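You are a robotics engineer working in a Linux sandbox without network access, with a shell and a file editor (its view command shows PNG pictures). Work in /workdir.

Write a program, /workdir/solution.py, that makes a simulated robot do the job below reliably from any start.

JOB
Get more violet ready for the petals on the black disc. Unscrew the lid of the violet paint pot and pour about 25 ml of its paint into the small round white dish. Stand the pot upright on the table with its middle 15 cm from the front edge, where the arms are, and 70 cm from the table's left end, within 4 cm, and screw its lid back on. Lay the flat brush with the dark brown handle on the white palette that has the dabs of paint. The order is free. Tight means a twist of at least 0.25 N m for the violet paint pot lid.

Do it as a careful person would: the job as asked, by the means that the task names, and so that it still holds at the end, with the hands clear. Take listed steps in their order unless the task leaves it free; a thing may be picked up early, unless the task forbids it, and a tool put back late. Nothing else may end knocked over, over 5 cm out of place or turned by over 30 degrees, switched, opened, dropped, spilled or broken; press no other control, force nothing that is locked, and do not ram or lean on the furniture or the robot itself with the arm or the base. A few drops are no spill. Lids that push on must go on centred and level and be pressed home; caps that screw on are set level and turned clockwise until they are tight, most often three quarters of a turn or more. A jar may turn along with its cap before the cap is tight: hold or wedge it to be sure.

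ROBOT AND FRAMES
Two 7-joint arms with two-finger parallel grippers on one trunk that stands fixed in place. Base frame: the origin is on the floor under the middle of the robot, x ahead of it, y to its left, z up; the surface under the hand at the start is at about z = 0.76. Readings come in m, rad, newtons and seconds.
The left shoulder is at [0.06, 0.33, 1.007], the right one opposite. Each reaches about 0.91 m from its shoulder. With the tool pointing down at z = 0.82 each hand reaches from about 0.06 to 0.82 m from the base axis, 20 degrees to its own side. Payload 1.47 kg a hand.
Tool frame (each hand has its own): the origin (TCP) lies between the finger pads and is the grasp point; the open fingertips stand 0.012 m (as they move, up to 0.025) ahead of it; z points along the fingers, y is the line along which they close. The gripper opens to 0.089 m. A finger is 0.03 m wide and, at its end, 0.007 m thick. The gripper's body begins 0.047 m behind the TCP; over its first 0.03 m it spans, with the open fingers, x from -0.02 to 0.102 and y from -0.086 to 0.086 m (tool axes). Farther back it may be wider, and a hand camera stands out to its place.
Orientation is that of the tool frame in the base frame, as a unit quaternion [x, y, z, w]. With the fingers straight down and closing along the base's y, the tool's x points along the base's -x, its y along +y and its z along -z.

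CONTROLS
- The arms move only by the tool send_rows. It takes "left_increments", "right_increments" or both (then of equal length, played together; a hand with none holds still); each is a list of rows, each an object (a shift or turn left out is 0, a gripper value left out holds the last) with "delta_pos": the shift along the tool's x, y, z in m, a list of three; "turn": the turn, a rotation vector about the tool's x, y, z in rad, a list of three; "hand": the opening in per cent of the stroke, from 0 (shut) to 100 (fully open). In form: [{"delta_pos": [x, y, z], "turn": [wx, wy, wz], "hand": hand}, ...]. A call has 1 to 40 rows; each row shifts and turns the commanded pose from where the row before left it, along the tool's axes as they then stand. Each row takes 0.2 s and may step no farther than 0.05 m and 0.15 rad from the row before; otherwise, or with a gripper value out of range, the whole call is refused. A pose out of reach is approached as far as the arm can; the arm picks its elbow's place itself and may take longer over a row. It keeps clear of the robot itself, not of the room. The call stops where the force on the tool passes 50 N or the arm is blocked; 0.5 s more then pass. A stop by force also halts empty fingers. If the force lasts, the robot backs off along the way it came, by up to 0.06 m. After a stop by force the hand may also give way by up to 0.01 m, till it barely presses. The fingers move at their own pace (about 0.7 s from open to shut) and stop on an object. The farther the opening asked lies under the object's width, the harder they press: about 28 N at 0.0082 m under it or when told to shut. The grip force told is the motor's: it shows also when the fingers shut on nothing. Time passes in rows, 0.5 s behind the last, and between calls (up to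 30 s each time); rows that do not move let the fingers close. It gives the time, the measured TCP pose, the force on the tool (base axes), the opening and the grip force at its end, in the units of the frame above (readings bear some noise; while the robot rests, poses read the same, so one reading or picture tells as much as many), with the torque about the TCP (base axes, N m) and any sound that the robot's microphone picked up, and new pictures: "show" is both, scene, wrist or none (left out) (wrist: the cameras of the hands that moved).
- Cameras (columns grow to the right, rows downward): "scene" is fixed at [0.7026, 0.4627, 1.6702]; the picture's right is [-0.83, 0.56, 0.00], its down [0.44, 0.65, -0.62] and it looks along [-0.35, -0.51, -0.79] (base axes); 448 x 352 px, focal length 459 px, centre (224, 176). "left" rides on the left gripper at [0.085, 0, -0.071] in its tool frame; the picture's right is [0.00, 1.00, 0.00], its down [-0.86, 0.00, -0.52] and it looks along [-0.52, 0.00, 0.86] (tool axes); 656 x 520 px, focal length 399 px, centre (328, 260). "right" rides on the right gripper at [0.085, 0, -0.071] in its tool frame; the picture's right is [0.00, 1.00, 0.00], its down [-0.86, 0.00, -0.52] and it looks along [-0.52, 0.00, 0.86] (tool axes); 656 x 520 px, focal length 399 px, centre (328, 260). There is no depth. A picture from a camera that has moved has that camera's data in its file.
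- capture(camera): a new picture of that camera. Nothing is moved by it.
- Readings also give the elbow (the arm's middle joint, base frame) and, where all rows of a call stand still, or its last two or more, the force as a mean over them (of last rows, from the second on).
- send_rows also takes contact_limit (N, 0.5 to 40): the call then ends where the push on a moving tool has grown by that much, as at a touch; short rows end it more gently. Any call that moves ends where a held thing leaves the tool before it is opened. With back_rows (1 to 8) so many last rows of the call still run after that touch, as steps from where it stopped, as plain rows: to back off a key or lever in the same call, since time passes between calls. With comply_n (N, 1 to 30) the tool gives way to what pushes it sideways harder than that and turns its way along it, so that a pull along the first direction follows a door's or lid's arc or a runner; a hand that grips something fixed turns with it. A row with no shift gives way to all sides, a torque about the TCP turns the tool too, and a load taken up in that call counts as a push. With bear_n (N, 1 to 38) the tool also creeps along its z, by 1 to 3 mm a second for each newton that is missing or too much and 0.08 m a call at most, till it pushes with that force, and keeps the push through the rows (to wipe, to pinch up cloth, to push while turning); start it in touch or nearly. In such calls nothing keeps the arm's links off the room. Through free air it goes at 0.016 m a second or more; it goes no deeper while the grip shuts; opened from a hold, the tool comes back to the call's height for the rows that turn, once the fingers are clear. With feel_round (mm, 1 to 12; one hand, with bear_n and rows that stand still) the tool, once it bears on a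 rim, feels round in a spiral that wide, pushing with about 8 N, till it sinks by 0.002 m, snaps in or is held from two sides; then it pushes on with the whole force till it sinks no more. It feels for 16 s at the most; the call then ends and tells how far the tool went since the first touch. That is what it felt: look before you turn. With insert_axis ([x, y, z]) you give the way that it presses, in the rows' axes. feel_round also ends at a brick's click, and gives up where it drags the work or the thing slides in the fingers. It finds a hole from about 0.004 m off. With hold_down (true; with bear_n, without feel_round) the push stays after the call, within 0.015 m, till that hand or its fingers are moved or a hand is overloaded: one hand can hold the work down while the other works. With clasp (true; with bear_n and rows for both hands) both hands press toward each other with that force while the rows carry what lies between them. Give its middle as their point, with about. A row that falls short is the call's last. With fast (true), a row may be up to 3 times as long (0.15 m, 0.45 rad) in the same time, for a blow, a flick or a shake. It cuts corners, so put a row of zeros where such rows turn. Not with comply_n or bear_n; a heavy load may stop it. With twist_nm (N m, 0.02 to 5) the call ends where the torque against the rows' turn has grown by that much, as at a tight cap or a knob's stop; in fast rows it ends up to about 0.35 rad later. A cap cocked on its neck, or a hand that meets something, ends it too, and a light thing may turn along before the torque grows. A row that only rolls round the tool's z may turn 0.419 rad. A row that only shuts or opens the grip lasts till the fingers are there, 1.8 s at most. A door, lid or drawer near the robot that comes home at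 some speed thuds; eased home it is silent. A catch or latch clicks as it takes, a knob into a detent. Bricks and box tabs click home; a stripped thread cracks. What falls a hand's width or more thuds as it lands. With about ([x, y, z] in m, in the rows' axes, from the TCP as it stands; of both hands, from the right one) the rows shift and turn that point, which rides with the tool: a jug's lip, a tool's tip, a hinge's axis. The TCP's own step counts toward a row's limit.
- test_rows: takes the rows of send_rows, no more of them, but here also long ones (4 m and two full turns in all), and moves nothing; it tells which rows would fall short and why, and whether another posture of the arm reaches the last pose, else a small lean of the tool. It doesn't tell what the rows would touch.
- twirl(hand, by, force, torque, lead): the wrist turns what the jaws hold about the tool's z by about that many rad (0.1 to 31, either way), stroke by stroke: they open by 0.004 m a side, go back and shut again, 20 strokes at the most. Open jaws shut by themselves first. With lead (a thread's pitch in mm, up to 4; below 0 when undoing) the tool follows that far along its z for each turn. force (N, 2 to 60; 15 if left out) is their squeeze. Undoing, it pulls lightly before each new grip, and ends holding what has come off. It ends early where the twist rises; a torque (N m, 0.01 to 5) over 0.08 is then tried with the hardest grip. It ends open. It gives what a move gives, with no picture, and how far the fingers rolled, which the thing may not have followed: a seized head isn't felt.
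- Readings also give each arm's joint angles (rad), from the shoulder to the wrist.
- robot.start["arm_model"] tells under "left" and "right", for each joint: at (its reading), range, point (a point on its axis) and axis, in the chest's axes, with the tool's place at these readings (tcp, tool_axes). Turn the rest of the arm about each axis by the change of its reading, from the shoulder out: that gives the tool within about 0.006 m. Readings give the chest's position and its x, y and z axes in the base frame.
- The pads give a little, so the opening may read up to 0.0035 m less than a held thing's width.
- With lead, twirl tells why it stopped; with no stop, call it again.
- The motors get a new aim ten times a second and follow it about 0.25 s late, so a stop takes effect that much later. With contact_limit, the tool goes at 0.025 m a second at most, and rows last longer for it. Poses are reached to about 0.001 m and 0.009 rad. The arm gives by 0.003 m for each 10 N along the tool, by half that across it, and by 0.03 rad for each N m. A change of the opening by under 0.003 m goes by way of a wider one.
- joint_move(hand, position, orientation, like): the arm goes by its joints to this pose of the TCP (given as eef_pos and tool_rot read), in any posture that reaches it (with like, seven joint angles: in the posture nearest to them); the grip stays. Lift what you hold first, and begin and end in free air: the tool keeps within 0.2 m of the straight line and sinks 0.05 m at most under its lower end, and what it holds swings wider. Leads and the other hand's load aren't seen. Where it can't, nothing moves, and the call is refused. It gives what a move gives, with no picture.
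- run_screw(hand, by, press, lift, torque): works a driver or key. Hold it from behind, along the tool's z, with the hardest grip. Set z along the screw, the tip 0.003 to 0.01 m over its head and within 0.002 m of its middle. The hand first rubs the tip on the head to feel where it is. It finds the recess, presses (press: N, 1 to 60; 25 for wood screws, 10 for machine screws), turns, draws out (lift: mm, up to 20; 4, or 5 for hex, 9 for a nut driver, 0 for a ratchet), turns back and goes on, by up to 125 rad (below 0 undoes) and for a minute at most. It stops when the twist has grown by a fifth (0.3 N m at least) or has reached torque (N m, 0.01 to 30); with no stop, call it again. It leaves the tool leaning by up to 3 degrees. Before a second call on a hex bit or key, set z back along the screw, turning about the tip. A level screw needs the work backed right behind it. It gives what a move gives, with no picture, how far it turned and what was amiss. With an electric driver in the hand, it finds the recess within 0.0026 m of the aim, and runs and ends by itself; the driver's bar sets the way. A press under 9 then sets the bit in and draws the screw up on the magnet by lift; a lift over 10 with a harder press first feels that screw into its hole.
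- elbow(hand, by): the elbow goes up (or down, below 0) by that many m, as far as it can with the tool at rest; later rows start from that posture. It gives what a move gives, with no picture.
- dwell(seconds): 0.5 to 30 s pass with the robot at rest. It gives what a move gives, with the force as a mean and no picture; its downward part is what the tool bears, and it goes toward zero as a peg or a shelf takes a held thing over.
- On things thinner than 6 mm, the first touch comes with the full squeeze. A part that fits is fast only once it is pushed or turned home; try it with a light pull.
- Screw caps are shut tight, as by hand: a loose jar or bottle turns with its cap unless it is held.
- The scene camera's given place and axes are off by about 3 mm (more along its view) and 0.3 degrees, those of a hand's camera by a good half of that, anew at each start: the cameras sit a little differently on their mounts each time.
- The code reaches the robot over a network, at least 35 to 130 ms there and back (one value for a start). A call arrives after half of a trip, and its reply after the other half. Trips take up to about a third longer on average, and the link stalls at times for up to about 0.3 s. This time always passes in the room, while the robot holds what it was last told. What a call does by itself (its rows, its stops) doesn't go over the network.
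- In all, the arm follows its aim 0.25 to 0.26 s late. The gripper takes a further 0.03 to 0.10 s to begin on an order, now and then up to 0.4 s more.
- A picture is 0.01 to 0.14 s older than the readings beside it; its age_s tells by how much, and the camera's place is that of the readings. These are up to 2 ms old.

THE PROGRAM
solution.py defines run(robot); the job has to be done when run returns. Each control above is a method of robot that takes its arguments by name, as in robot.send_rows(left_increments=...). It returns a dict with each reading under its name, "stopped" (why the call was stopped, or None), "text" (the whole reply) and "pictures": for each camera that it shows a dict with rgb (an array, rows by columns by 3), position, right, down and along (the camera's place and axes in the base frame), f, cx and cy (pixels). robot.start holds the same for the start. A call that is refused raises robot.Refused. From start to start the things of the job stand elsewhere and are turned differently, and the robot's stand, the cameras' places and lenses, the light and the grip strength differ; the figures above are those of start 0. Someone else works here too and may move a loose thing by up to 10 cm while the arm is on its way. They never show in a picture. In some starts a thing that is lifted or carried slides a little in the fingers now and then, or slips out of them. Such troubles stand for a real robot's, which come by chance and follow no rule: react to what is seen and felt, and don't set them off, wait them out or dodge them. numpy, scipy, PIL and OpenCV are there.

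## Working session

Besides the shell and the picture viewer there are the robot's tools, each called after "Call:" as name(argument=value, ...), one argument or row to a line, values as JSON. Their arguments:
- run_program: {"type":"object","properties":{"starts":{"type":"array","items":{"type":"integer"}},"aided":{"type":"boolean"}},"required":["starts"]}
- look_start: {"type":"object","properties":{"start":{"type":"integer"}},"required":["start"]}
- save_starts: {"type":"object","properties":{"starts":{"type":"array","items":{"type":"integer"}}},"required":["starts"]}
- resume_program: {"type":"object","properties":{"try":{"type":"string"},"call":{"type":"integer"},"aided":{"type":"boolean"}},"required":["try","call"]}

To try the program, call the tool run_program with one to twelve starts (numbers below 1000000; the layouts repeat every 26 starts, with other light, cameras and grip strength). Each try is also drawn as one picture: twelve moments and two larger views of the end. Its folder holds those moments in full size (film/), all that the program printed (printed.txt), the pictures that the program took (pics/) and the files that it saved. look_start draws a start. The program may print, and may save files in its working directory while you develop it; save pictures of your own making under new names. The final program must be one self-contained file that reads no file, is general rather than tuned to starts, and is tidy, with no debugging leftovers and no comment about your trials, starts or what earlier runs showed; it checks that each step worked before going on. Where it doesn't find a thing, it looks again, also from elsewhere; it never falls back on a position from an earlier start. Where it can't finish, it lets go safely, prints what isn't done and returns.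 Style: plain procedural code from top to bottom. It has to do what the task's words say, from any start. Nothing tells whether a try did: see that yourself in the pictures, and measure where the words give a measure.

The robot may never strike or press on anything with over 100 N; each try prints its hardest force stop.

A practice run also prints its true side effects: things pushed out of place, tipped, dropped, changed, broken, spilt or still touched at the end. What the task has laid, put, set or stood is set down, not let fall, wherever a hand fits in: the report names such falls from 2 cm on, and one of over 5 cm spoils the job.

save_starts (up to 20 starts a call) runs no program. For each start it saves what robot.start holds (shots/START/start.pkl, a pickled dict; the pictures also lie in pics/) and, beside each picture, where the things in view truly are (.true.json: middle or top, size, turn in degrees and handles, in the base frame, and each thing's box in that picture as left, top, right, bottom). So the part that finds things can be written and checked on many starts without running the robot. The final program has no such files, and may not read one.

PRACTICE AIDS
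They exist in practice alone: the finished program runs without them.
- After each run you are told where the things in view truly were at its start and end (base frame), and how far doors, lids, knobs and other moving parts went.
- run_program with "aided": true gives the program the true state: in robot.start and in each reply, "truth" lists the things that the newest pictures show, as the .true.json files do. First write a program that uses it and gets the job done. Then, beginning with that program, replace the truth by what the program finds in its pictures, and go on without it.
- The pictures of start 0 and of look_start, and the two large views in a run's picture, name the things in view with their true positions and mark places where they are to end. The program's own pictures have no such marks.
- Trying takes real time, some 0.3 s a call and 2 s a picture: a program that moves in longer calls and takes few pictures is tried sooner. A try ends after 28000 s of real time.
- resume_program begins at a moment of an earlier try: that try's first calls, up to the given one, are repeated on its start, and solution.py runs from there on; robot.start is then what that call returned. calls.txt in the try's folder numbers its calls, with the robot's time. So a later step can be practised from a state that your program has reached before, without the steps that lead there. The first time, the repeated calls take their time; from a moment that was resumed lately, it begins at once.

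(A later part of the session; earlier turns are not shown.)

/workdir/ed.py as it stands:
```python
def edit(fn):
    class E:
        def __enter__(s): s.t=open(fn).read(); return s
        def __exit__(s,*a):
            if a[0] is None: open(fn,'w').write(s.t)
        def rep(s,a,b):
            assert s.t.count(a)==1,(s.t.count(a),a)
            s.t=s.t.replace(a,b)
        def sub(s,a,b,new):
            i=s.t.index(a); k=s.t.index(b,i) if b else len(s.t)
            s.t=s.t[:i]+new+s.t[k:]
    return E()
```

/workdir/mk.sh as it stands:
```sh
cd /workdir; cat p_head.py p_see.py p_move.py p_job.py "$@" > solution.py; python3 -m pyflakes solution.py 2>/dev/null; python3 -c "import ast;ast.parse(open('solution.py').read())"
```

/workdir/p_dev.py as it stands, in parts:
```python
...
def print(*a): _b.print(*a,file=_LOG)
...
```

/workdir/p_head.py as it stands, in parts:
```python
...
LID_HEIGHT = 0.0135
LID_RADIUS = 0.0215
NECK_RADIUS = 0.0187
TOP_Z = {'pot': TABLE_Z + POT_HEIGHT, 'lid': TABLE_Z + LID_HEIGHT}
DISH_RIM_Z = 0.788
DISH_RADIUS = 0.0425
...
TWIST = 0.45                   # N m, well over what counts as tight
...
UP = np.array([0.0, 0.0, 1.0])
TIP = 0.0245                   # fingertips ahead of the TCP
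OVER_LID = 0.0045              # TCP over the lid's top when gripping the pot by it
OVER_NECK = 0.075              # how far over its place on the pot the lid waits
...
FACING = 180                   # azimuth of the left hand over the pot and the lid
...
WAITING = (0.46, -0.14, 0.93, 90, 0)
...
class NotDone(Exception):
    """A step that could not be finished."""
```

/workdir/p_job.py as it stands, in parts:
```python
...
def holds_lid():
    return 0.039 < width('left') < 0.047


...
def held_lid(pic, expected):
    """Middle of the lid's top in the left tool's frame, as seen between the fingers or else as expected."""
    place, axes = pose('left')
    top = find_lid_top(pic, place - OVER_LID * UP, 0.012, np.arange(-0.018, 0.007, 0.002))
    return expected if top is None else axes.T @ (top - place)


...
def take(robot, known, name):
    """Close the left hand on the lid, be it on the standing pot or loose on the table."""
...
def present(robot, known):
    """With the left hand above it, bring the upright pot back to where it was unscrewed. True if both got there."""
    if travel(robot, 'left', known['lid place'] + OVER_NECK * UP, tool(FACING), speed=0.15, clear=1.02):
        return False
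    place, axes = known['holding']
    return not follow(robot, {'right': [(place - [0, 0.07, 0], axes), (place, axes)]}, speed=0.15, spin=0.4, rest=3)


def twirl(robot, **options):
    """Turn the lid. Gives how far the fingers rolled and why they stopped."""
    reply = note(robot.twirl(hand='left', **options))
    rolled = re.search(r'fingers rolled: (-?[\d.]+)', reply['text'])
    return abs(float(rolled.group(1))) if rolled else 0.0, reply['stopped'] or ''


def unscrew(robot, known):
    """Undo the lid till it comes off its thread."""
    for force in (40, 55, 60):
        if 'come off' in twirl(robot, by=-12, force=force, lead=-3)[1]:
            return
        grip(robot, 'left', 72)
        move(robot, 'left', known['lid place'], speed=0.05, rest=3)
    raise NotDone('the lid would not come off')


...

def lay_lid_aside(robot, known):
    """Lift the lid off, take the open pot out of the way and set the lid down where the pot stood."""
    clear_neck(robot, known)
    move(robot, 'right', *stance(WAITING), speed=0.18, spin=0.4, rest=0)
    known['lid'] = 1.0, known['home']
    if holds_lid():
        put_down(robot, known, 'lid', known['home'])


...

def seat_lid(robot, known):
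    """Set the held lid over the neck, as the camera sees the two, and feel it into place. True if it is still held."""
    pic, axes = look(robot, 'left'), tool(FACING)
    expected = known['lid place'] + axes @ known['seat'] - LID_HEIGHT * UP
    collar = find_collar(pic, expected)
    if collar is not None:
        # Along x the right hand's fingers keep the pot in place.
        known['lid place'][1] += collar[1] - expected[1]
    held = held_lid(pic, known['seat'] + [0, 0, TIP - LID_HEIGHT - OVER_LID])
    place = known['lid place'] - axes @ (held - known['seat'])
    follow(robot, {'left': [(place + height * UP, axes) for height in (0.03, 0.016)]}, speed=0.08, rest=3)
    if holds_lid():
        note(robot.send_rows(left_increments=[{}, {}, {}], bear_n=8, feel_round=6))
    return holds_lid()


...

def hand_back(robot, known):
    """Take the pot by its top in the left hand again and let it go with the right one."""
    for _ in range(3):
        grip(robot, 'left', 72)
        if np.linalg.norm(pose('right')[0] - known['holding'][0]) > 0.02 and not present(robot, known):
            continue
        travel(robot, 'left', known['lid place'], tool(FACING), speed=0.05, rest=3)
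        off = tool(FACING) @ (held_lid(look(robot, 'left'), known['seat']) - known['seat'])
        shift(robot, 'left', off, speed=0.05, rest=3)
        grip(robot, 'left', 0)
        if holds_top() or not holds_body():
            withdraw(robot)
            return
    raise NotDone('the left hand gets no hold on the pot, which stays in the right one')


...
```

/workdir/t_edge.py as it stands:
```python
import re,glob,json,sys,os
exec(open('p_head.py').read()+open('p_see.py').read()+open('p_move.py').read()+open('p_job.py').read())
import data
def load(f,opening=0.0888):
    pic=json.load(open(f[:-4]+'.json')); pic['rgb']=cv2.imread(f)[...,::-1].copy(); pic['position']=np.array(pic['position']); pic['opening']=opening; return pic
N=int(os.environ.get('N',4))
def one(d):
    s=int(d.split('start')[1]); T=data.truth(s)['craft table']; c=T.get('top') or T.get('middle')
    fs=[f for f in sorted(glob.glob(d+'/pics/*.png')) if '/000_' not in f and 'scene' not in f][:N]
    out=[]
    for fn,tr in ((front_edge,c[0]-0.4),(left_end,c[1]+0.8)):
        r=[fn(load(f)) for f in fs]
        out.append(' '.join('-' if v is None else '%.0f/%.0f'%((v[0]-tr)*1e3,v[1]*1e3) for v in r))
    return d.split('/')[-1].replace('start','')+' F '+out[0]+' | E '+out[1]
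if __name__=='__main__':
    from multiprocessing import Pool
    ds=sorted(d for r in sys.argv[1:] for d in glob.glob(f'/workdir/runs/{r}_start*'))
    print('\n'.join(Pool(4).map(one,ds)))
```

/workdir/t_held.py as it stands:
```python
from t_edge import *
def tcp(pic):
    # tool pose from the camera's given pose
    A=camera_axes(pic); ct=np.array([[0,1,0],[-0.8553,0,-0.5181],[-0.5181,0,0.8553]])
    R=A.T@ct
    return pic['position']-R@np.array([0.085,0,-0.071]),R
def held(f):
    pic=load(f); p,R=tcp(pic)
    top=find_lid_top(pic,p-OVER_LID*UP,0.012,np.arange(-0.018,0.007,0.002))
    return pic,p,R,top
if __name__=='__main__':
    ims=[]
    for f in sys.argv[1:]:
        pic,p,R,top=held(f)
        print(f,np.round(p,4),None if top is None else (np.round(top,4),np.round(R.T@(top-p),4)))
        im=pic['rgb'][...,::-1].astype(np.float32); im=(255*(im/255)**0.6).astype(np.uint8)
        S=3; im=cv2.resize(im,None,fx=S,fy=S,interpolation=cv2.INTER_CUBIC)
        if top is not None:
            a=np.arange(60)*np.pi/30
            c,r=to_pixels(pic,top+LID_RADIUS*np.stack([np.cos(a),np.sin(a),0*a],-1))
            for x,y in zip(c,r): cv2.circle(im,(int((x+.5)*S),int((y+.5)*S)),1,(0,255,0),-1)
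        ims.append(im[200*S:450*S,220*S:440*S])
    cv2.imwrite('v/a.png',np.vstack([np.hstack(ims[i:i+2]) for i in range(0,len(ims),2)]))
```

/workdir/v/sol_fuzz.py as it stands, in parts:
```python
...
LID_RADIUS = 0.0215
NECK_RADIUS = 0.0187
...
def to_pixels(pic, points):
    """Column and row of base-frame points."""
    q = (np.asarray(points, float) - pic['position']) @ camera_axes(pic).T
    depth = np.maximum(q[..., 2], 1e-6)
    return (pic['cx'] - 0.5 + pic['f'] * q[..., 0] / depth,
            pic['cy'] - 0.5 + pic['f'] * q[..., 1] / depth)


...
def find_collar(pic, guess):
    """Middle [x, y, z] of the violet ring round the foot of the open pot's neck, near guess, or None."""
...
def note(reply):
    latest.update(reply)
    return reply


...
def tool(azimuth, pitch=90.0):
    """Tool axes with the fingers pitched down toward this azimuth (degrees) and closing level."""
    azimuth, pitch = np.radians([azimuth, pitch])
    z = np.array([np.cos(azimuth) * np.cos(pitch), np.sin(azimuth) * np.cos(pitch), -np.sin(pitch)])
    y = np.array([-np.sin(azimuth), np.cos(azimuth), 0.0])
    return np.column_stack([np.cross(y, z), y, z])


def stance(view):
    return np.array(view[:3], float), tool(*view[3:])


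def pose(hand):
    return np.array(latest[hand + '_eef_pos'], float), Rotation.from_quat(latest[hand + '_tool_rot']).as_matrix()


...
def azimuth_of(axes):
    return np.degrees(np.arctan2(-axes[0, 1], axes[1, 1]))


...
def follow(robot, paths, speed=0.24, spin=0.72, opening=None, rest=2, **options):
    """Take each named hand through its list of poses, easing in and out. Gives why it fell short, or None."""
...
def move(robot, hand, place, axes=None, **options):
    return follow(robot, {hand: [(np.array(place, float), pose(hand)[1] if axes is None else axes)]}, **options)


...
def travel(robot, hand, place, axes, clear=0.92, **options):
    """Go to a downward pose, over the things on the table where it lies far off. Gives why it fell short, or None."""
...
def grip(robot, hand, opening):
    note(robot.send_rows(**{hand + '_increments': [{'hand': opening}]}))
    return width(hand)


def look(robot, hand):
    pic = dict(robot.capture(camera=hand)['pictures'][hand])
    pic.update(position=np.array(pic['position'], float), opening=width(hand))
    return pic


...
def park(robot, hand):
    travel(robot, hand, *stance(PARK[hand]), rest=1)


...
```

Call:
resume_program(
  try="029_start105",
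  call=93,
  aided=true,
)

```text
start 105: the program ran to its end; ended at 379 s after 49 calls; force stops 0; side effects: violet pot is still touched; violet pot/cap is still touched; picture: runs/034_start105/film.png
truly, at the start (base frame, m): violet paint pot middle [0.42, 0.2, 0.795], turned -90.0 degrees; mixing dish middle [0.366, -0.1, 0.774], turned -100.0 degrees; craft table top [0.588, 0.0, 0.76], turned -90.0 degrees; brown flat brush middle [0.69, -0.042, 0.765], turned 121.0 degrees; paint palette middle [0.594, -0.197, 0.765], turned -89.0 degrees; violet paint pot lid middle [0.42, 0.2, 0.827], turned -90.0 degrees; turntable plate middle [0.6, 0.33, 0.801], turned to -0.0 degrees (shut 0.0, open 360.0); painting turntable middle [0.6, 0.33, 0.776], turned -90.0 degrees; yellow wide brush middle [0.56, 0.459, 0.765], turned 3.0 degrees; brown flat brush bristles middle [0.645, 0.032, 0.766], turned to 0.2 degrees (shut 0.0, open 65.0); bouquet disc middle [0.69, 0.135, 0.761], turned -90.0 degrees; half-painted disc middle [0.646, -0.019, 0.761], turned 12.0 degrees
truly, at the end (base frame, m): violet paint pot middle [0.421, 0.195, 0.917], turned -75.0 degrees; mixing dish middle [0.366, -0.1, 0.774], turned -100.0 degrees; craft table top [0.588, 0.0, 0.76], turned -90.0 degrees; brown flat brush middle [0.595, -0.21, 0.766], turned 0.0 degrees; paint palette middle [0.594, -0.197, 0.765], turned -89.0 degrees; violet paint pot lid middle [0.418, 0.194, 0.968], turned -25.0 degrees; turntable plate middle [0.6, 0.33, 0.801], turned to -0.0 degrees (shut 0.0, open 360.0); painting turntable middle [0.6, 0.33, 0.776], turned -90.0 degrees; bouquet disc middle [0.69, 0.135, 0.761], turned -90.0 degrees; yellow wide brush middle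 [0.56, 0.459, 0.765], turned 3.0 degrees; half-painted disc middle [0.648, -0.018, 0.761], turned 12.0 degrees; yellow wide brush bristles middle [0.653, 0.464, 0.766], turned to 0.3 degrees (shut 0.0, open 65.0); stirring stick middle [0.77, 0.335, 0.761], turned -82.0 degrees; old silver disc middle [0.54, 0.58, 0.761], turned -78.0 degrees; red liner brush middle [0.8, 0.068, 0.763], turned 86.0 degrees
truly, parts that move: turntable plate turns from 0 (shut) to 360 (open) degrees: -0 at the start, -0 to -0 on the way, -0 at the end; brown flat brush bristles turns from 0 (shut) to 65 (open) degrees: 0.2 at the start, 0.2 to 0.2 on the way, 0.2 at the end; yellow wide brush bristles turns from 0 (shut) to 65 (open) degrees: 0.3 at the start, 0.3 to 0.3 on the way, 0.3 at the end
.]
pulled t256 L[0.419, 0.1976, 0.9766] az100 lean0.7 q7 -1.0 F[ 1.4 -7.7 -1.5] Rz0.9199 
--- offset 3 0 {}
above  t267 L[0.4221, 0.1976, 0.9899] az180 lean0.1 q7 0.4 F[-0.5  0.   0.2] Rz0.9158  || lid-pot [-2.  1. 58.] tilt 0/1 lid-tcp [ -4.  -1. -11.]
turned t273 L[0.422, 0.1939, 0.9643] az99 lean0.4 q7 -1.0 F[-2.4 -5.8  5.6] Rz0.9143  || lid-pot [ 0.  0. 33.] tilt 0/0 lid-tcp [ -1.   4. -11.]
pulled t275 L[0.4213, 0.1943, 0.9689] az99 lean0.4 q7 -1.0 F[-1.4 -6.5 -0.8] Rz0.919 
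--- offset -3 0 {'comply_n': 3}
above  t287 L[0.4174, 0.1993, 0.9892] az180 lean0.1 q7 0.4 F[ 0.   0.4 -0.2] Rz0.916  || lid-pot [-7.  2. 57.] tilt 0/0 lid-tcp [ -4.  -0. -11.]
turned t292 L[0.4186, 0.1981, 0.9726] az100 lean0.6 q7 -1.0 F[ 1.  -0.8  5.8] Rz0.9146  || lid-pot [-2.  5. 41.] tilt 1/0 lid-tcp [ -1.   4. -12.]
pulled t295 L[0.4178, 0.1989, 0.977] az100 lean0.1 q7 -1.0 F[ 0.   0.1 -0.1] Rz0.9158 
--- offset 0 3.5 {}
above  t307 L[0.4199, 0.2039, 0.9887] az-180 lean0.2 q7 0.3 F[-0.5 -0.2  0.2] Rz0.9159  || lid-pot [-4.  7. 56.] tilt 0/1 lid-tcp [ -4.   0. -12.]
turned t312 L[0.4191, 0.204, 0.9733] az100 lean0.3 q7 -1.0 F[-0.2  0.1  1.2] Rz0.9153  || lid-pot [-2. 12. 42.] tilt 0/1 lid-tcp [ -1.   4. -11.]
pulled t315 L[0.4186, 0.2043, 0.9838] az100 lean0.3 q7 -1.0 F[ 0.  -0.1 -0.1] Rz0.9159 
--- offset 0 -3.5 {'comply_n': 3}
above  t326 L[0.4191, 0.195, 0.9874] az-180 lean0.1 q7 0.3 F[ 0.   0.  -0.4] Rz0.9158  || lid-pot [-5. -1. 59.] tilt 0/1 lid-tcp [-4.  0. -7.]
turned t332 L[0.4202, 0.1948, 0.9686] az100 lean0.4 q7 -1.0 F[0.5 0.5 5. ] Rz0.9151  || lid-pot [-1.  3. 41.] tilt 0/1 lid-tcp [-1.  4. -8.]
pulled t334 L[0.4189, 0.1955, 0.9751] az100 lean0.4 q7 -1.0 F[-0.   0.1 -0.1] Rz0.9161 
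--- offset 5 0 {'comply_n': 3}
above  t346 L[0.4254, 0.1994, 0.9896] az180 lean0.4 q7 0.3 F[0.2 0.  0.5] Rz0.916  || lid-pot [ 1.  4. 61.] tilt 0/1 lid-tcp [-4.  1. -8.]
turned t351 L[0.4247, 0.194, 0.9686] az100 lean0.6 q7 -1.0 F[-2.3 -4.3  5.6] Rz0.915  || lid-pot [ 3. -1. 42.] tilt 1/5 lid-tcp [-1.  4. -8.]
pulled t354 L[0.424, 0.1956, 0.974] az100 lean0.4 q7 -1.0 F[-1.7 -0.6 -1.1] Rz0.9162 
--- offset -5 0 {}
above  t365 L[0.4163, 0.1974, 0.9889] az-180 lean0.4 q7 0.3 F[-0.2 -0.5  0.3] Rz0.9159  || lid-pot [-8.  2. 64.] tilt 0/3 lid-tcp [-4. -0. -7.]
turned t371 L[0.4187, 0.1963, 0.966] az100 lean0.9 q7 -1.0 F[ 1.2 -1.1  6.5] Rz0.9148  || lid-pot [-2.  4. 42.] tilt 1/3 lid-tcp [-1.  4. -7.]
pulled t374 L[0.4169, 0.1971, 0.971] az100 lean0.3 q7 -1.0 F[ 2.7  0.2 -1.9] Rz0.9174 
stuck
```

```bash
cd /workdir; cat runs/034_start105/printed.txt | cut -c1-260 | head -14
```

```text
--- offset 0 0 {}
above  t248 L[0.4197, 0.1995, 0.9881] az-180 lean0.3 q7 0.4 F[ 0.5 -0.7  0.5] Rz0.9156  || lid-pot [-1.  1. 49.] tilt 0/1 lid-tcp [ -1.   1. -18.]
turned t253 L[0.4206, 0.1968, 0.9713] az100 lean0.7 q7 -1.0 F[-0.3 -7.   5.9] Rz0.9144  || lid-pot [ 0.  0. 33.] tilt 0/1 lid-tcp [ -1.   1. -18.]
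pulled t256 L[0.419, 0.1976, 0.9766] az100 lean0.7 q7 -1.0 F[ 1.4 -7.7 -1.5] Rz0.9199 
--- offset 3 0 {}
above  t267 L[0.4221, 0.1976, 0.9899] az180 lean0.1 q7 0.4 F[-0.5  0.   0.2] Rz0.9158  || lid-pot [-2.  1. 58.] tilt 0/1 lid-tcp [ -4.  -1. -11.]
turned t273 L[0.422, 0.1939, 0.9643] az99 lean0.4 q7 -1.0 F[-2.4 -5.8  5.6] Rz0.9143  || lid-pot [ 0.  0. 33.] tilt 0/0 lid-tcp [ -1.   4. -11.]
pulled t275 L[0.4213, 0.1943, 0.9689] az99 lean0.4 q7 -1.0 F[-1.4 -6.5 -0.8] Rz0.919 
--- offset -3 0 {'comply_n': 3}
above  t287 L[0.4174, 0.1993, 0.9892] az180 lean0.1 q7 0.4 F[ 0.   0.4 -0.2] Rz0.916  || lid-pot [-7.  2. 57.] tilt 0/0 lid-tcp [ -4.  -0. -11.]
turned t292 L[0.4186, 0.1981, 0.9726] az100 lean0.6 q7 -1.0 F[ 1.  -0.8  5.8] Rz0.9146  || lid-pot [-2.  5. 41.] tilt 1/0 lid-tcp [ -1.   4. -12.]
pulled t295 L[0.4178, 0.1989, 0.977] az100 lean0.1 q7 -1.0 F[ 0.   0.1 -0.1] Rz0.9158 
--- offset 0 3.5 {}
above  t307 L[0.4199, 0.2039, 0.9887] az-180 lean0.2 q7 0.3 F[-0.5 -0.2  0.2] Rz0.9159  || lid-pot [-4.  7. 56.] tilt 0/1 lid-tcp [ -4.   0. -12.]
```

```bash
cd /workdir; cat > t_col.py <<'EOF'
from t_held import *
f=sys.argv[1]
pic,p,R,top=held(f)
c=find_collar(pic,np.array([0.4215,0.1958,0.9627-0.0135])); print(c,top,c-top)
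im=pic['rgb'][...,::-1].astype(np.float32); im=(255*(im/255)**0.7).astype(np.uint8)
S=6; im=cv2.resize(im,None,fx=S,fy=S,interpolation=cv2.INTER_CUBIC)
a=np.arange(60)*np.pi/30
for rad in (LID_RADIUS,NECK_RADIUS):
    x,y=to_pixels(pic,c+rad*np.stack([np.cos(a),np.sin(a),0*a],-1))
    for x,y in zip(x,y): cv2.circle(im,(int((x+.5)*S),int((y+.5)*S)),2,(0,255,0),-1)
cv2.imwrite('v/a.png',im[150*S:290*S,260*S:410*S])
EOF
python3 t_col.py runs/029_start105/pics/113_left.png
```

```text
[0.4216182  0.19674464 0.9472    ] [0.41781236 0.19641149 1.02818704] [ 0.00380585  0.00033315 -0.08098704]
```

View /workdir/v/a.png

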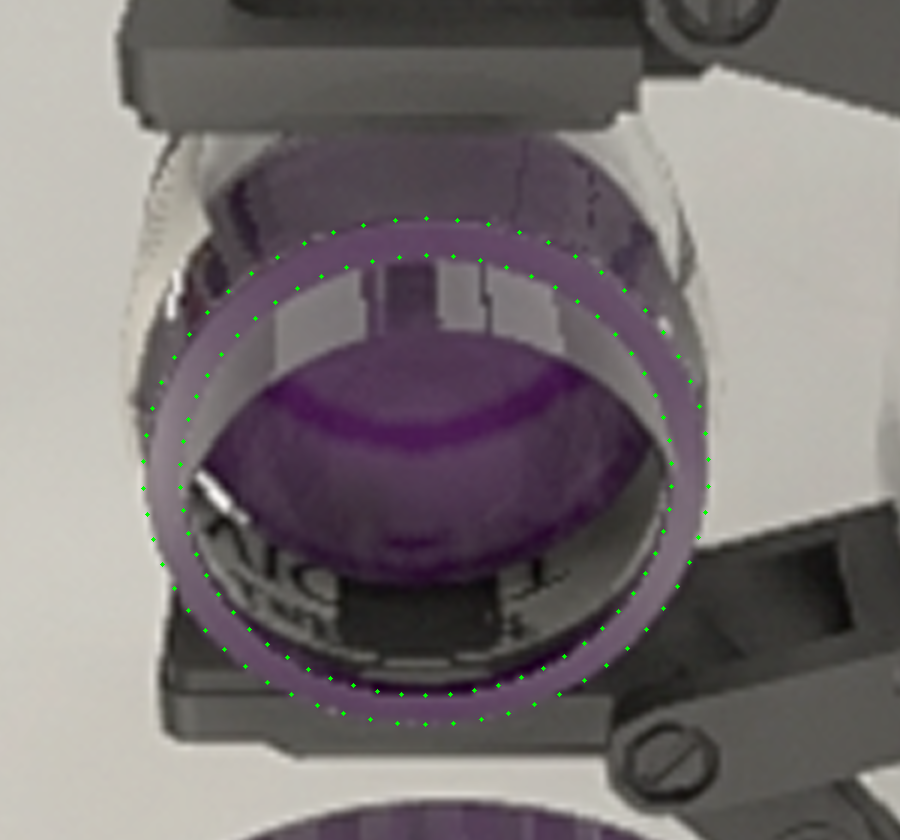

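```bash
cd /workdir; cat > /tmp/e1.py <<'EOF'
from ed import edit
with edit('p_head.py') as e:
    e.rep("NECK_RADIUS = 0.0187\n", "NECK_RADIUS = 0.0187\nCOLLAR_OFFSET = 0.002          # how much nearer the camera the collar looks than a lid that sits over it\n")
with edit('p_job.py') as e:
    s = open('p_job.py').read()
    a = s[s.index("def unscrew(robot, known):"):s.index("def lay_lid_aside(")]
    e.rep(a, '''def feel_for_lid(robot, known):
    """Close the left hand round the neck, above the collar. True if the lid is there."""
    grip(robot, 'left', 100)
    move(robot, 'left', known['lid place'] + 0.011 * UP, speed=0.05, rest=3)
    grip(robot, 'left', 0)
    return holds_lid()


def unscrew(robot, known):
    """Undo the lid till it comes off its thread."""
    for force in (40, 55, 60):
        if 'come off' in twirl(robot, by=-12, force=force, lead=-3)[1] or not feel_for_lid(robot, known):
            return
        grip(robot, 'left', 72)
        move(robot, 'left', known['lid place'], speed=0.05, rest=3)
    raise NotDone('the lid would not come off')


def clear_neck(robot, known):
    """Lift the loose lid off the neck, feeling for it there if it has slipped from the fingers."""
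    for _ in range(4):
        bare = not holds_lid() and not feel_for_lid(robot, known)
        if bare:
            grip(robot, 'left', 72)
        move(robot, 'left', known['lid place'] + 0.06 * UP, speed=0.1, rest=0)
        if bare or holds_lid():
            return
    raise NotDone('the lid could not be lifted off the neck')


''')
    a = s[s.index("def seat_lid(robot, known):"):s.index("def hand_back(")]
    e.rep(a, '''def aim_lid(robot, known):
    """Bring the held lid just over the neck, as the camera sees the two."""
    pic, axes = look(robot, 'left'), tool(FACING)
    top = known['lid place'] + axes @ known['seat']
    collar = find_collar(pic, top - LID_HEIGHT * UP)
    if collar is not None:
        # Along x the right hand's fingers keep the pot in place.
        known['lid place'][1] += collar[1] - top[1]
        top[:2] = collar[0] - COLLAR_OFFSET, collar[1]
    place = top - axes @ held_lid(pic, known['seat'] + [0, 0, TIP - LID_HEIGHT - OVER_LID])
    follow(robot, {'left': [(place + height * UP, axes) for height in (0.03, 0.014)]}, speed=0.08, rest=3)


def roll(angle):
    """Rows that turn the tool about its own z."""
    count = int(np.ceil(abs(angle) / 0.2))
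    return [{'turn': [0.0, 0.0, angle / count]}] * count + [{}] * 2


def start_thread(robot, feeling):
    """Without letting go, turn the lid back till it drops home and then on. True if a light pull finds it caught."""
    def gap():
        return pose('left')[0][2] - pose('right')[0][2]

    if feeling:
        note(robot.send_rows(left_increments=[{}] * 3, bear_n=8, feel_round=6))
    jammed = note(robot.send_rows(left_increments=[{}] * 4 + roll(-1.0) + roll(2.4), bear_n=6, twist_nm=0.25))['stopped']
    before = gap()
    shift(robot, 'left', 0.015 * UP, speed=0.03, rest=3)
    caught = not jammed and holds_lid() and gap() - before < 0.0025
    shift(robot, 'left', -0.005 * UP, speed=0.03)
    if not caught and holds_lid():
        note(robot.send_rows(left_increments=roll(-3.0)))
    return caught


def tighten(robot):
    """Turn the caught lid on. True if it went well down its thread and then took the full twist."""
    rolled, why = 0.0, ''
    while not why and rolled < 20:
        more, why = twirl(robot, by=12, force=30, torque=TWIST, lead=3)
        rolled += max(more, 1.0)
    return 'torque asked' in why and rolled > 1.2


def shut_pot(robot, known):
    """Fetch the lid, set it on the neck and turn it till it is tight."""
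    for feeling in (False, True) * 3:
        park(robot, 'left')
        move(robot, 'right', *stance(WAITING), speed=0.18, spin=0.4, rest=0)
        take(robot, known, 'lid')
        if not present(robot, known):
            continue
        aim_lid(robot, known)
        if holds_lid() and start_thread(robot, feeling) and tighten(robot):
            return
        if not holds_lid() and feel_for_lid(robot, known):
            unscrew(robot, known)
        lay_lid_aside(robot, known)
    raise NotDone('the lid would not screw tight')


''')
EOF
PYTHONPATH=. python3 /tmp/e1.py; cat > p_exp.py <<'EOF'


def show(robot, tag, truth=True):
    r = latest
    s = f"{tag:6} t{r['t']:.0f} L{r['left_eef_pos']} az{azimuth_of(pose('left')[1]):.0f} F{np.round(r['left_wrist_force'],1)} gap{(r['left_eef_pos'][2]-r['right_eef_pos'][2])*1e3:.1f} {(r['stopped'] or '')[:70]}"
    for line in r['text'].split('\n'):
        if 'first touch' in line or 'heard' in line: s += ' | ' + line[-30:]
    if truth:
        T = {t['name']: t for t in robot.capture(camera='left').get('truth') or []}
        p, l = T.get('violet paint pot'), T.get('violet paint pot lid')
        if p and l: s += f" || lid-pot {np.round((np.array(l['centre'])-p['centre'])*1e3)} tilt {l['tilt']}/{p['tilt']} lid-tcp {np.round((np.array(l['centre'])-r['left_eef_pos'])*1e3)}"
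    print(s)

_shift = shift
def shift(robot, hand, by, **o):
    if abs(by[2] - 0.015) < 1e-9: show(robot, 'turned')
    r = _shift(robot, hand, by, **o)
    if abs(by[2] - 0.015) < 1e-9: show(robot, 'pulled', False)
    return r


def run(robot):
    note(robot.start)
    known = {'lid place': np.array([0.421, 0.1976, 0.966]), 'seat': np.array([0.0005, 0.0017, 0.0033])}
    for dx, dy, feel in ((0, 0, 0), (2, 0, 0), (-2.5, 0, 0), (0, 2.5, 0), (0, -2.5, 0), (0, 0, 0), (4, 0, 0), (0, 0, 1), (-4, 0, 1)):
        print('--- offset', dx, dy, feel)
        move(robot, 'left', np.r_[pose('left')[0][:2], 1.0], speed=0.05, rest=0)
        travel(robot, 'left', known['lid place'] + OVER_NECK * UP, tool(FACING), speed=0.15, clear=1.02)
        aim_lid(robot, known)
        if dx or dy: shift(robot, 'left', np.array([dx, dy, 0]) / 1e3, rest=3)
        show(robot, 'above')
        if not holds_lid(): print('lost'); return
        ok = start_thread(robot, feel)
        show(robot, 'caught' if ok else 'FREE', False)
        if ok: note(robot.send_rows(left_increments=roll(-3.0)))
EOF
sh mk.sh p_exp.py
```

```text
(no output)
```

Call:
resume_program(
  try="029_start105",
  call=93,
  aided=true,
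)

```text
start 105: the program ran to its end; ended at 489 s after 98 calls; force stops 0; side effects: violet pot is still touched; violet pot/cap is still touched; picture: runs/035_start105/film.png
truly, at the start (base frame, m): violet paint pot middle [0.42, 0.2, 0.795], turned -90.0 degrees; mixing dish middle [0.366, -0.1, 0.774], turned -100.0 degrees; craft table top [0.588, 0.0, 0.76], turned -90.0 degrees; brown flat brush middle [0.69, -0.042, 0.765], turned 121.0 degrees; paint palette middle [0.594, -0.197, 0.765], turned -89.0 degrees; violet paint pot lid middle [0.42, 0.2, 0.827], turned -90.0 degrees; turntable plate middle [0.6, 0.33, 0.801], turned to -0.0 degrees (shut 0.0, open 360.0); painting turntable middle [0.6, 0.33, 0.776], turned -90.0 degrees; yellow wide brush middle [0.56, 0.459, 0.765], turned 3.0 degrees; brown flat brush bristles middle [0.645, 0.032, 0.766], turned to 0.2 degrees (shut 0.0, open 65.0); bouquet disc middle [0.69, 0.135, 0.761], turned -90.0 degrees; half-painted disc middle [0.646, -0.019, 0.761], turned 12.0 degrees
truly, at the end (base frame, m): violet paint pot middle [0.418, 0.192, 0.915], turned -39.0 degrees; mixing dish middle [0.366, -0.1, 0.774], turned -100.0 degrees; craft table top [0.588, 0.0, 0.76], turned -90.0 degrees; brown flat brush middle [0.595, -0.21, 0.766], turned 0.0 degrees; paint palette middle [0.594, -0.197, 0.765], turned -89.0 degrees; violet paint pot lid middle [0.426, 0.193, 0.957], turned 21.0 degrees; turntable plate middle [0.6, 0.33, 0.801], turned to -0.0 degrees (shut 0.0, open 360.0); painting turntable middle [0.6, 0.33, 0.776], turned -90.0 degrees; bouquet disc middle [0.69, 0.135, 0.761], turned -90.0 degrees; yellow wide brush middle [0.56, 0.459, 0.765], turned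 3.0 degrees; half-painted disc middle [0.648, -0.018, 0.761], turned 12.0 degrees; stirring stick middle [0.77, 0.335, 0.761], turned -82.0 degrees; old silver disc middle [0.54, 0.58, 0.761], turned -78.0 degrees; red liner brush middle [0.8, 0.068, 0.763], turned 86.0 degrees
truly, parts that move: turntable plate turns from 0 (shut) to 360 (open) degrees: -0 at the start, -0 to -0 on the way, -0 at the end; brown flat brush bristles turns from 0 (shut) to 65 (open) degrees: 0.2 at the start, 0.2 to 0.2 on the way, 0.2 at the end; yellow wide brush bristles turns from 0 (shut) to 65 (open) degrees: 0.3 at the start, 0.3 to 0.3 on the way, 0.3 at the end
[ -0.   0. -15.]
turned t333 L[0.4191, 0.1996, 0.9669] az100 F[-1.9 -3.3  5.6] gap53.2  || lid-pot [ 0.  0. 34.] tilt 1/1 lid-tcp [ -0.   0. -14.]
pulled t335 L[0.4172, 0.2004, 0.9755] az100 F[-0.3 -3.5 -5.9] gap53.7 
caught t336 L[0.4181, 0.2002, 0.973] az100 F[-1.  -3.7 -1.9] gap53.2 
--- offset 0 -2.5 0
above  t352 L[0.4205, 0.1964, 0.9865] az180 F[0.6 0.1 0.2] gap70.1  || lid-pot [ 1. -3. 50.] tilt 0/1 lid-tcp [ -2.  -0. -15.]
turned t358 L[0.4208, 0.1953, 0.9763] az99 F[ 0.3 -2.4  6.6] gap61.2  || lid-pot [ 3. -3. 41.] tilt 0/0 lid-tcp [  0.   1. -14.]
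pulled t360 L[0.4202, 0.1966, 0.9883] az99 F[ 0.5 -0.1 -0.9] gap71.8 
FREE   t365 L[0.4202, 0.1966, 0.9827] az-89 F[ 0.2  1.2 -0.5] gap66.2 
--- offset 0 0 0
above  t375 L[0.4207, 0.1998, 0.982] az180 F[0.8 0.3 0.2] gap65.5  || lid-pot [ 2.  1. 49.] tilt 0/0 lid-tcp [ -1.   0. -11.]
turned t381 L[0.4214, 0.1974, 0.9741] az99 F[-0.8 -3.3  6.4] gap58.9  || lid-pot [ 2. -2. 42.] tilt 0/0 lid-tcp [ -0.   1. -11.]
pulled t383 L[0.4207, 0.1986, 0.9852] az99 F[ 0.   0.3 -0.4] gap68.8 
FREE   t388 L[0.421, 0.1993, 0.9807] az-89 F[-1.   0.6  0.4] gap64.3 
--- offset 4 0 0
above  t400 L[0.4224, 0.1972, 0.9819] az-180 F[-0.2 -0.4 -0.4] gap65.5  || lid-pot [ 4. -2. 51.] tilt 0/0 lid-tcp [-0. -0. -9.]
turned t407 L[0.4227, 0.1948, 0.9714] az100 F[-1.5 -4.2  6.1] gap56.0  || lid-pot [ 4. -4. 41.] tilt 0/0 lid-tcp [ 0.  1. -9.]
pulled t409 L[0.4227, 0.197, 0.9836] az100 F[ 0.7  0.  -0.5] gap67.1 
FREE   t414 L[0.4217, 0.1964, 0.9778] az-88 F[-3.3  2.5 -0.4] gap61.2 
--- offset 0 0 1
above  t424 L[0.4191, 0.1997, 0.979] az-180 F[0.6 0.2 0.6] gap62.5  || lid-pot [ 0.  1. 48.] tilt 0/2 lid-tcp [-1.  0. -9.]
turned t439 L[0.4184, 0.1961, 0.9611] az-175 F[-0.9 -2.9  1.7] gap48.9 stopped in row 6 (left hand): the torque grew by the amount asked; the || lid-pot [ 1. -1. 34.] tilt 1/1 lid-tcp [-0. -0. -9.]
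pulled t441 L[0.4179, 0.197, 0.9696] az-175 F[  1.3  -2.2 -12.1] gap49.2 
FREE   t446 L[0.4201, 0.1964, 0.9716] az-4 F[ 0.5 -0.5  0.5] gap60.4 
--- offset -4 0 1
above  t462 L[0.4167, 0.1952, 0.9753] az180 F[ 0.7  0.  -0.3] gap64.0  || lid-pot [-4.  0. 51.] tilt 2/2 lid-tcp [-3. -0. -7.]
turned t481 L[0.4213, 0.1934, 0.9551] az177 F[-0.5  0.2  2.4] gap47.5 stopped in row 6 (left hand): the torque grew by the amount asked; the || lid-pot [ 1. -1. 35.] tilt 2/2 lid-tcp [-3. -0. -7.]
pulled t483 L[0.4204, 0.1942, 0.9642] az177 F[  3.6  -3.6 -11.5] gap47.6 
FREE   t488 L[0.4223, 0.1931, 0.9655] az-11 F[-1.5 -1.6  1.5] gap58.4
```

```bash
cd /workdir; cat runs/035_start105/printed.txt | cut -c1-260 | head -24
```

```text
--- offset 0 0 0
above  t252 L[0.421, 0.1971, 0.988] az180 F[ 0.  -0.7 -0.6] gap72.4  || lid-pot [ 0. -2. 49.] tilt 0/1 lid-tcp [ -1.  -0. -18.]
turned t258 L[0.4209, 0.1974, 0.9708] az99 F[-2.3  1.9  5.8] gap56.6  || lid-pot [ 0. -1. 34.] tilt 0/0 lid-tcp [  0.   1. -18.]
pulled t260 L[0.4214, 0.1981, 0.9795] az99 F[-2.5 -0.2 -6.6] gap56.4 
caught t262 L[0.4218, 0.1974, 0.9769] az100 F[-2.7  0.7 -3.3] gap56.6 
--- offset 2 0 0
above  t277 L[0.4221, 0.1993, 0.9867] az-180 F[-0.4  0.5  0. ] gap71.0  || lid-pot [ 1.  0. 48.] tilt 0/1 lid-tcp [ -1.  -0. -18.]
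turned t282 L[0.4219, 0.1979, 0.9706] az99 F[-3.6 -1.   5.9] gap56.7  || lid-pot [ 0.  0. 34.] tilt 0/0 lid-tcp [ -1.   1. -18.]
pulled t284 L[0.4208, 0.1987, 0.9805] az99 F[-2.4 -1.9 -5.9] gap56.8 
caught t286 L[0.422, 0.1981, 0.9773] az99 F[-4.  -0.4 -2.5] gap56.9 
--- offset -2.5 0 0
above  t302 L[0.4196, 0.2009, 0.9842] az180 F[0.  0.  0.1] gap68.1  || lid-pot [-1.  2. 49.] tilt 0/0 lid-tcp [ -1.   0. -14.]
turned t304 L[0.4193, 0.2005, 0.9709] az-147 F[-0.9  1.4  2. ] gap54.0 stopped in row 9 (left hand): the torque grew by the amount asked; the || lid-pot [ 0.  0. 35.] tilt 0/0 lid-tcp [ -1.  -1. -15.]
pulled t306 L[0.4188, 0.2014, 0.9804] az-147 F[ -1.1  -2.3 -14.3] gap54.0 
FREE   t312 L[0.4193, 0.2005, 0.9802] az24 F[ 0.3 -0.4  0.5] gap63.8 
--- offset 0 2.5 0
above  t327 L[0.4194, 0.2017, 0.9845] az-180 F[-0.3 -1.3 -0.3] gap68.1  || lid-pot [ 1.  3. 48.] tilt 0/1 lid-tcp [ -0.   0. -15.]
turned t333 L[0.4191, 0.1996, 0.9669] az100 F[-1.9 -3.3  5.6] gap53.2  || lid-pot [ 0.  0. 34.] tilt 1/1 lid-tcp [ -0.   0. -14.]
pulled t335 L[0.4172, 0.2004, 0.9755] az100 F[-0.3 -3.5 -5.9] gap53.7 
caught t336 L[0.4181, 0.2002, 0.973] az100 F[-1.  -3.7 -1.9] gap53.2 
--- offset 0 -2.5 0
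above  t352 L[0.4205, 0.1964, 0.9865] az180 F[0.6 0.1 0.2] gap70.1  || lid-pot [ 1. -3. 50.] tilt 0/1 lid-tcp [ -2.  -0. -15.]
turned t358 L[0.4208, 0.1953, 0.9763] az99 F[ 0.3 -2.4  6.6] gap61.2  || lid-pot [ 3. -3. 41.] tilt 0/0 lid-tcp [  0.   1. -14.]
pulled t360 L[0.4202, 0.1966, 0.9883] az99 F[ 0.5 -0.1 -0.9] gap71.8 
```

```bash
cd /workdir; cat > /tmp/e2.py <<'EOF'
from ed import edit
with edit('p_job.py') as e:
    s = open('p_job.py').read()
    a = s[s.index("def roll(angle):"):s.index("def hand_back(")]
    e.rep(a, '''def start_thread(robot, known):
    """Without letting go, press the lid home and turn it a little. True once a light pull finds it caught."""
    for feeling in (False, True, True):
        aim_lid(robot, known)
        if not holds_lid():
            break
        if feeling:
            note(robot.send_rows(left_increments=[{}] * 3, bear_n=8, feel_round=6))
        rows = [{}] * 4 + [{'turn': [0.0, 0.0, 0.15]}] * 10 + [{}] * 2
        note(robot.send_rows(left_increments=rows, bear_n=6, twist_nm=0.25))
        shift(robot, 'left', 0.008 * UP, speed=0.03)
        caught = touch(robot, 'left', pose('left')[0] + 0.02 * UP, 4)
        if caught or not holds_lid():
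            break
        move(robot, 'left', known['lid place'] + OVER_NECK * UP, tool(FACING), speed=0.1, rest=3)
    else:
        return False
    return holds_lid()


def tighten(robot):
    """Turn the caught lid on. True if it went well down its thread and then took the full twist."""
    rolled, why = 0.0, ''
    while not why and rolled < 20:
        more, why = twirl(robot, by=12, force=30, torque=TWIST, lead=3)
        rolled += max(more, 1.0)
    return 'torque asked' in why and rolled > 1.8


def shut_pot(robot, known):
    """Fetch the lid, set it on the neck and turn it till it is tight."""
    for _ in range(5):
        park(robot, 'left')
        move(robot, 'right', *stance(WAITING), speed=0.18, spin=0.4, rest=0)
        take(robot, known, 'lid')
        if not present(robot, known):
            continue
        if start_thread(robot, known) and tighten(robot):
            return
        if not holds_lid() and feel_for_lid(robot, known):
            unscrew(robot, known)
        lay_lid_aside(robot, known)
    raise NotDone('the lid would not screw tight')


''')
EOF
PYTHONPATH=. python3 /tmp/e2.py; cat > p_exp.py <<'EOF'


def show(robot, tag, truth=True):
    r = latest
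    s = f"{tag:6} t{r['t']:.0f} L{r['left_eef_pos']} az{azimuth_of(pose('left')[1]):.0f} F{np.round(r['left_wrist_force'],1)} gap{(r['left_eef_pos'][2]-r['right_eef_pos'][2])*1e3:.1f} {(r['stopped'] or '')[-40:]}"
    if truth:
        T = {t['name']: t for t in robot.capture(camera='left').get('truth') or []}
        p, l = T.get('violet paint pot'), T.get('violet paint pot lid')
        if p and l: s += f" || {np.round((np.array(l['centre'])-p['centre'])*1e3)} tilt {l['tilt']}/{p['tilt']} yaw {p['yaw']} in hand {np.round((np.array(l['centre'])-r['left_eef_pos'])*1e3)}"
    print(s)

OFF = []
_aim, _touch, _twirl = aim_lid, touch, twirl
def aim_lid(robot, known):
    _aim(robot, known)
    if OFF: shift(robot, 'left', np.r_[OFF.pop(0), 0] / 1e3, rest=3)
    show(robot, 'above')
def touch(robot, hand, place, limit):
    r = _touch(robot, hand, place, limit)
    if limit == 4: show(robot, 'caught' if r else 'FREE')
    return r
def twirl(robot, **o):
    r = _twirl(robot, **o); print('twirl', o['by'], r); return r


def run(robot):
    note(robot.start)
    known = {'lid place': np.array([0.421, 0.1976, 0.966]), 'seat': np.array([0.0005, 0.0017, 0.0033])}
    move(robot, 'left', known['lid place'] + OVER_NECK * UP, tool(FACING), speed=0.1, rest=3)
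    for offs in ([], [(5, 0), (3, 0)], [(0, -4), (0, 0)], [(-4, 2), (-7, 5), (0, 0)]):
        print('---', offs); OFF[:] = offs
        if not start_thread(robot, known): print('not started'); return
        print('tight', tighten(robot)); show(robot, 'shut')
        print('felt', feel_for_lid(robot, known))
        unscrew(robot, known); clear_neck(robot, known)
        travel(robot, 'left', known['lid place'] + OVER_NECK * UP, tool(FACING), speed=0.15, clear=1.02, rest=3)
EOF
sh mk.sh p_exp.py
```

```text
(no output)
```

Call:
resume_program(
  try="029_start105",
  call=93,
  aided=true,
)

```text
start 105: the program ran to its end; ended at 662 s after 90 calls; force stops 0; side effects: violet pot is still touched; violet pot/cap is still touched; picture: runs/036_start105/film.png
truly, at the start (base frame, m): violet paint pot middle [0.42, 0.2, 0.795], turned -90.0 degrees; mixing dish middle [0.366, -0.1, 0.774], turned -100.0 degrees; craft table top [0.588, 0.0, 0.76], turned -90.0 degrees; brown flat brush middle [0.69, -0.042, 0.765], turned 121.0 degrees; paint palette middle [0.594, -0.197, 0.765], turned -89.0 degrees; violet paint pot lid middle [0.42, 0.2, 0.827], turned -90.0 degrees; turntable plate middle [0.6, 0.33, 0.801], turned to -0.0 degrees (shut 0.0, open 360.0); painting turntable middle [0.6, 0.33, 0.776], turned -90.0 degrees; yellow wide brush middle [0.56, 0.459, 0.765], turned 3.0 degrees; brown flat brush bristles middle [0.645, 0.032, 0.766], turned to 0.2 degrees (shut 0.0, open 65.0); bouquet disc middle [0.69, 0.135, 0.761], turned -90.0 degrees; half-painted disc middle [0.646, -0.019, 0.761], turned 12.0 degrees
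truly, at the end (base frame, m): violet paint pot middle [0.413, 0.2, 0.944], turned -103.0 degrees; mixing dish middle [0.366, -0.1, 0.774], turned -100.0 degrees; craft table top [0.588, 0.0, 0.76], turned -90.0 degrees; brown flat brush middle [0.595, -0.21, 0.766], turned 0.0 degrees; paint palette middle [0.594, -0.197, 0.765], turned -89.0 degrees; violet paint pot lid middle [0.422, 0.198, 1.037], turned 11.0 degrees; turntable plate middle [0.6, 0.33, 0.801], turned to -0.0 degrees (shut 0.0, open 360.0); painting turntable middle [0.6, 0.33, 0.776], turned -90.0 degrees; bouquet disc middle [0.69, 0.135, 0.761], turned -90.0 degrees; yellow wide brush middle [0.56, 0.459, 0.765], turned 3.0 degrees; half-painted disc middle [0.648, -0.018, 0.761], turned 12.0 degrees; stirring stick middle [0.77, 0.335, 0.761], turned -82.0 degrees; old silver disc middle [0.54, 0.58, 0.761], turned -78.0 degrees; red liner brush middle [0.8, 0.068, 0.763], turned 86.0 degrees
truly, parts that move: turntable plate turns from 0 (shut) to 360 (open) degrees: -0 at the start, -0 to -0 on the way, -0 at the end; brown flat brush bristles turns from 0 (shut) to 65 (open) degrees: 0.2 at the start, 0.2 to 0.2 on the way, 0.2 at the end; yellow wide brush bristles turns from 0 (shut) to 65 (open) degrees: 0.3 at the start, 0.3 to 0.3 on the way, 0.3 at the end
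0.1] gap67.2  || [ 6. -1. 42.] tilt 1/1 yaw -106.0 in hand [ -1.   0. -20.]
FREE   t340 L[0.4249, 0.1997, 1.0114] az94 F[-1.3  0.9  0.7] gap90.1  || [ 6. -1. 65.] tilt 1/1 yaw -106.0 in hand [  0.   0. -19.]
above  t350 L[0.4236, 0.2019, 0.9906] az-180 F[ 0.9  0.8 -0.2] gap69.3  || [ 4.  1. 44.] tilt 0/1 yaw -106.0 in hand [ -1.   0. -20.]
caught t374 L[0.4169, 0.2042, 0.9853] az94 F[ 1.2 -0.2  2. ] gap58.7 row's line, as far along as the tool got || [ 0.  0. 34.] tilt 1/1 yaw -105.0 in hand [  0.  -0. -19.]
twirl 12 (2.932, 'the twist at the wrist rose to the torque asked for')
tight True
shut   t401 L[0.418, 0.2039, 0.9835] az143 F[ 0.   0.8 -0.2] gap57.3 t the wrist rose to the torque asked for || [ 0.  1. 32.] tilt 2/2 yaw -106.0 in hand [ -1.  -1. -20.]
felt True
twirl -12 (6.126, 'it has come off its thread and is still held')
--- [(0, -4), (0, 0)]
above  t450 L[0.4182, 0.199, 0.9864] az180 F[-0.2  2.5  7.7] gap60.4  || [ 2. -2. 42.] tilt 1/1 yaw -106.0 in hand [  1.   0. -13.]
FREE   t457 L[0.416, 0.1987, 1.0113] az94 F[ 0.   0.4 -0.6] gap84.0  || [-1. -5. 64.] tilt 0/1 yaw -106.0 in hand [  0.  -1. -14.]
above  t468 L[0.4162, 0.2044, 0.9839] az-180 F[-0.8 -0.2 -1. ] gap56.6  || [ 0.  1. 37.] tilt 0/1 yaw -106.0 in hand [  1.  -0. -14.]
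caught t492 L[0.4164, 0.2024, 0.9859] az95 F[-1.   0.7 -1. ] gap51.8 row's line, as far along as the tool got || [ 0.  0. 34.] tilt 0/1 yaw -105.0 in hand [  1.  -0. -14.]
twirl 12 (3.142, 'the twist at the wrist rose to the torque asked for')
tight True
shut   t518 L[0.416, 0.2017, 0.9835] az142 F[-0.4  0.4  0.5] gap50.2 t the wrist rose to the torque asked for || [ 0.  0. 32.] tilt 0/0 yaw -106.0 in hand [  0.   0. -15.]
felt True
twirl -12 (6.301, 'it has come off its thread and is still held')
--- [(-4, 2), (-7, 5), (0, 0)]
above  t566 L[0.4139, 0.2018, 0.9818] az-180 F[0.6 0.7 3.6] gap47.6  || [-1.  0. 35.] tilt 1/1 yaw -105.0 in hand [-1.  0. -9.]
caught t573 L[0.4117, 0.2028, 0.9869] az94 F[1.  0.4 2.1] gap46.8 row's line, as far along as the tool got || [ 0. -1. 34.] tilt 1/1 yaw -105.0 in hand [ 0.  0. -9.]
twirl 12 (3.124, 'the twist at the wrist rose to the torque asked for')
tight True
shut   t599 L[0.4121, 0.2029, 0.9844] az141 F[-0.5 -0.8  0. ] gap44.9 t the wrist rose to the torque asked for || [-1.  0. 32.] tilt 1/1 yaw -112.0 in hand [-0. -1. -8.]
felt True
twirl -12 (0.367, 'it turns too hard, or the strokes slip, at about 1.16 N m')
twirl -12 (5.952, 'it has come off its thread and is still held')
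```

```bash
cd /workdir; cat runs/036_start105/printed.txt | cut -c1-260 | head -24
```

```text
--- []
above  t252 L[0.4212, 0.1998, 0.9878] az180 F[-0.8  1.1  0.3] gap72.2  || [ 0.  1. 49.] tilt 0/1 yaw -99.0 in hand [ -1.   0. -18.]
caught t259 L[0.4202, 0.1998, 0.9783] az94 F[-0.4 -1.7 -0.1] gap57.2 row's line, as far along as the tool got || [ 0.  0. 34.] tilt 0/0 yaw -99.0 in hand [ -0.   1. -18.]
twirl 12 (3.142, 'the twist at the wrist rose to the torque asked for')
tight True
shut   t285 L[0.42, 0.1998, 0.9745] az127 F[-0.5  0.   0.3] gap53.7 t the wrist rose to the torque asked for || [ 0.  0. 32.] tilt 1/1 yaw -106.0 in hand [ -1.   1. -17.]
felt True
twirl -12 (6.65, 'it has come off its thread and is still held')
--- [(5, 0), (3, 0)]
above  t333 L[0.4255, 0.1999, 0.9885] az180 F[-0.5  0.7 -0.1] gap67.2  || [ 6. -1. 42.] tilt 1/1 yaw -106.0 in hand [ -1.   0. -20.]
FREE   t340 L[0.4249, 0.1997, 1.0114] az94 F[-1.3  0.9  0.7] gap90.1  || [ 6. -1. 65.] tilt 1/1 yaw -106.0 in hand [  0.   0. -19.]
above  t350 L[0.4236, 0.2019, 0.9906] az-180 F[ 0.9  0.8 -0.2] gap69.3  || [ 4.  1. 44.] tilt 0/1 yaw -106.0 in hand [ -1.   0. -20.]
caught t374 L[0.4169, 0.2042, 0.9853] az94 F[ 1.2 -0.2  2. ] gap58.7 row's line, as far along as the tool got || [ 0.  0. 34.] tilt 1/1 yaw -105.0 in hand [  0.  -0. -19.]
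twirl 12 (2.932, 'the twist at the wrist rose to the torque asked for')
tight True
shut   t401 L[0.418, 0.2039, 0.9835] az143 F[ 0.   0.8 -0.2] gap57.3 t the wrist rose to the torque asked for || [ 0.  1. 32.] tilt 2/2 yaw -106.0 in hand [ -1.  -1. -20.]
felt True
twirl -12 (6.126, 'it has come off its thread and is still held')
--- [(0, -4), (0, 0)]
above  t450 L[0.4182, 0.199, 0.9864] az180 F[-0.2  2.5  7.7] gap60.4  || [ 2. -2. 42.] tilt 1/1 yaw -106.0 in hand [  1.   0. -13.]
FREE   t457 L[0.416, 0.1987, 1.0113] az94 F[ 0.   0.4 -0.6] gap84.0  || [-1. -5. 64.] tilt 0/1 yaw -106.0 in hand [  0.  -1. -14.]
above  t468 L[0.4162, 0.2044, 0.9839] az-180 F[-0.8 -0.2 -1. ] gap56.6  || [ 0.  1. 37.] tilt 0/1 yaw -106.0 in hand [  1.  -0. -14.]
caught t492 L[0.4164, 0.2024, 0.9859] az95 F[-1.   0.7 -1. ] gap51.8 row's line, as far along as the tool got || [ 0.  0. 34.] tilt 0/1 yaw -105.0 in hand [  1.  -0. -14.]
twirl 12 (3.142, 'the twist at the wrist rose to the torque asked for')
```

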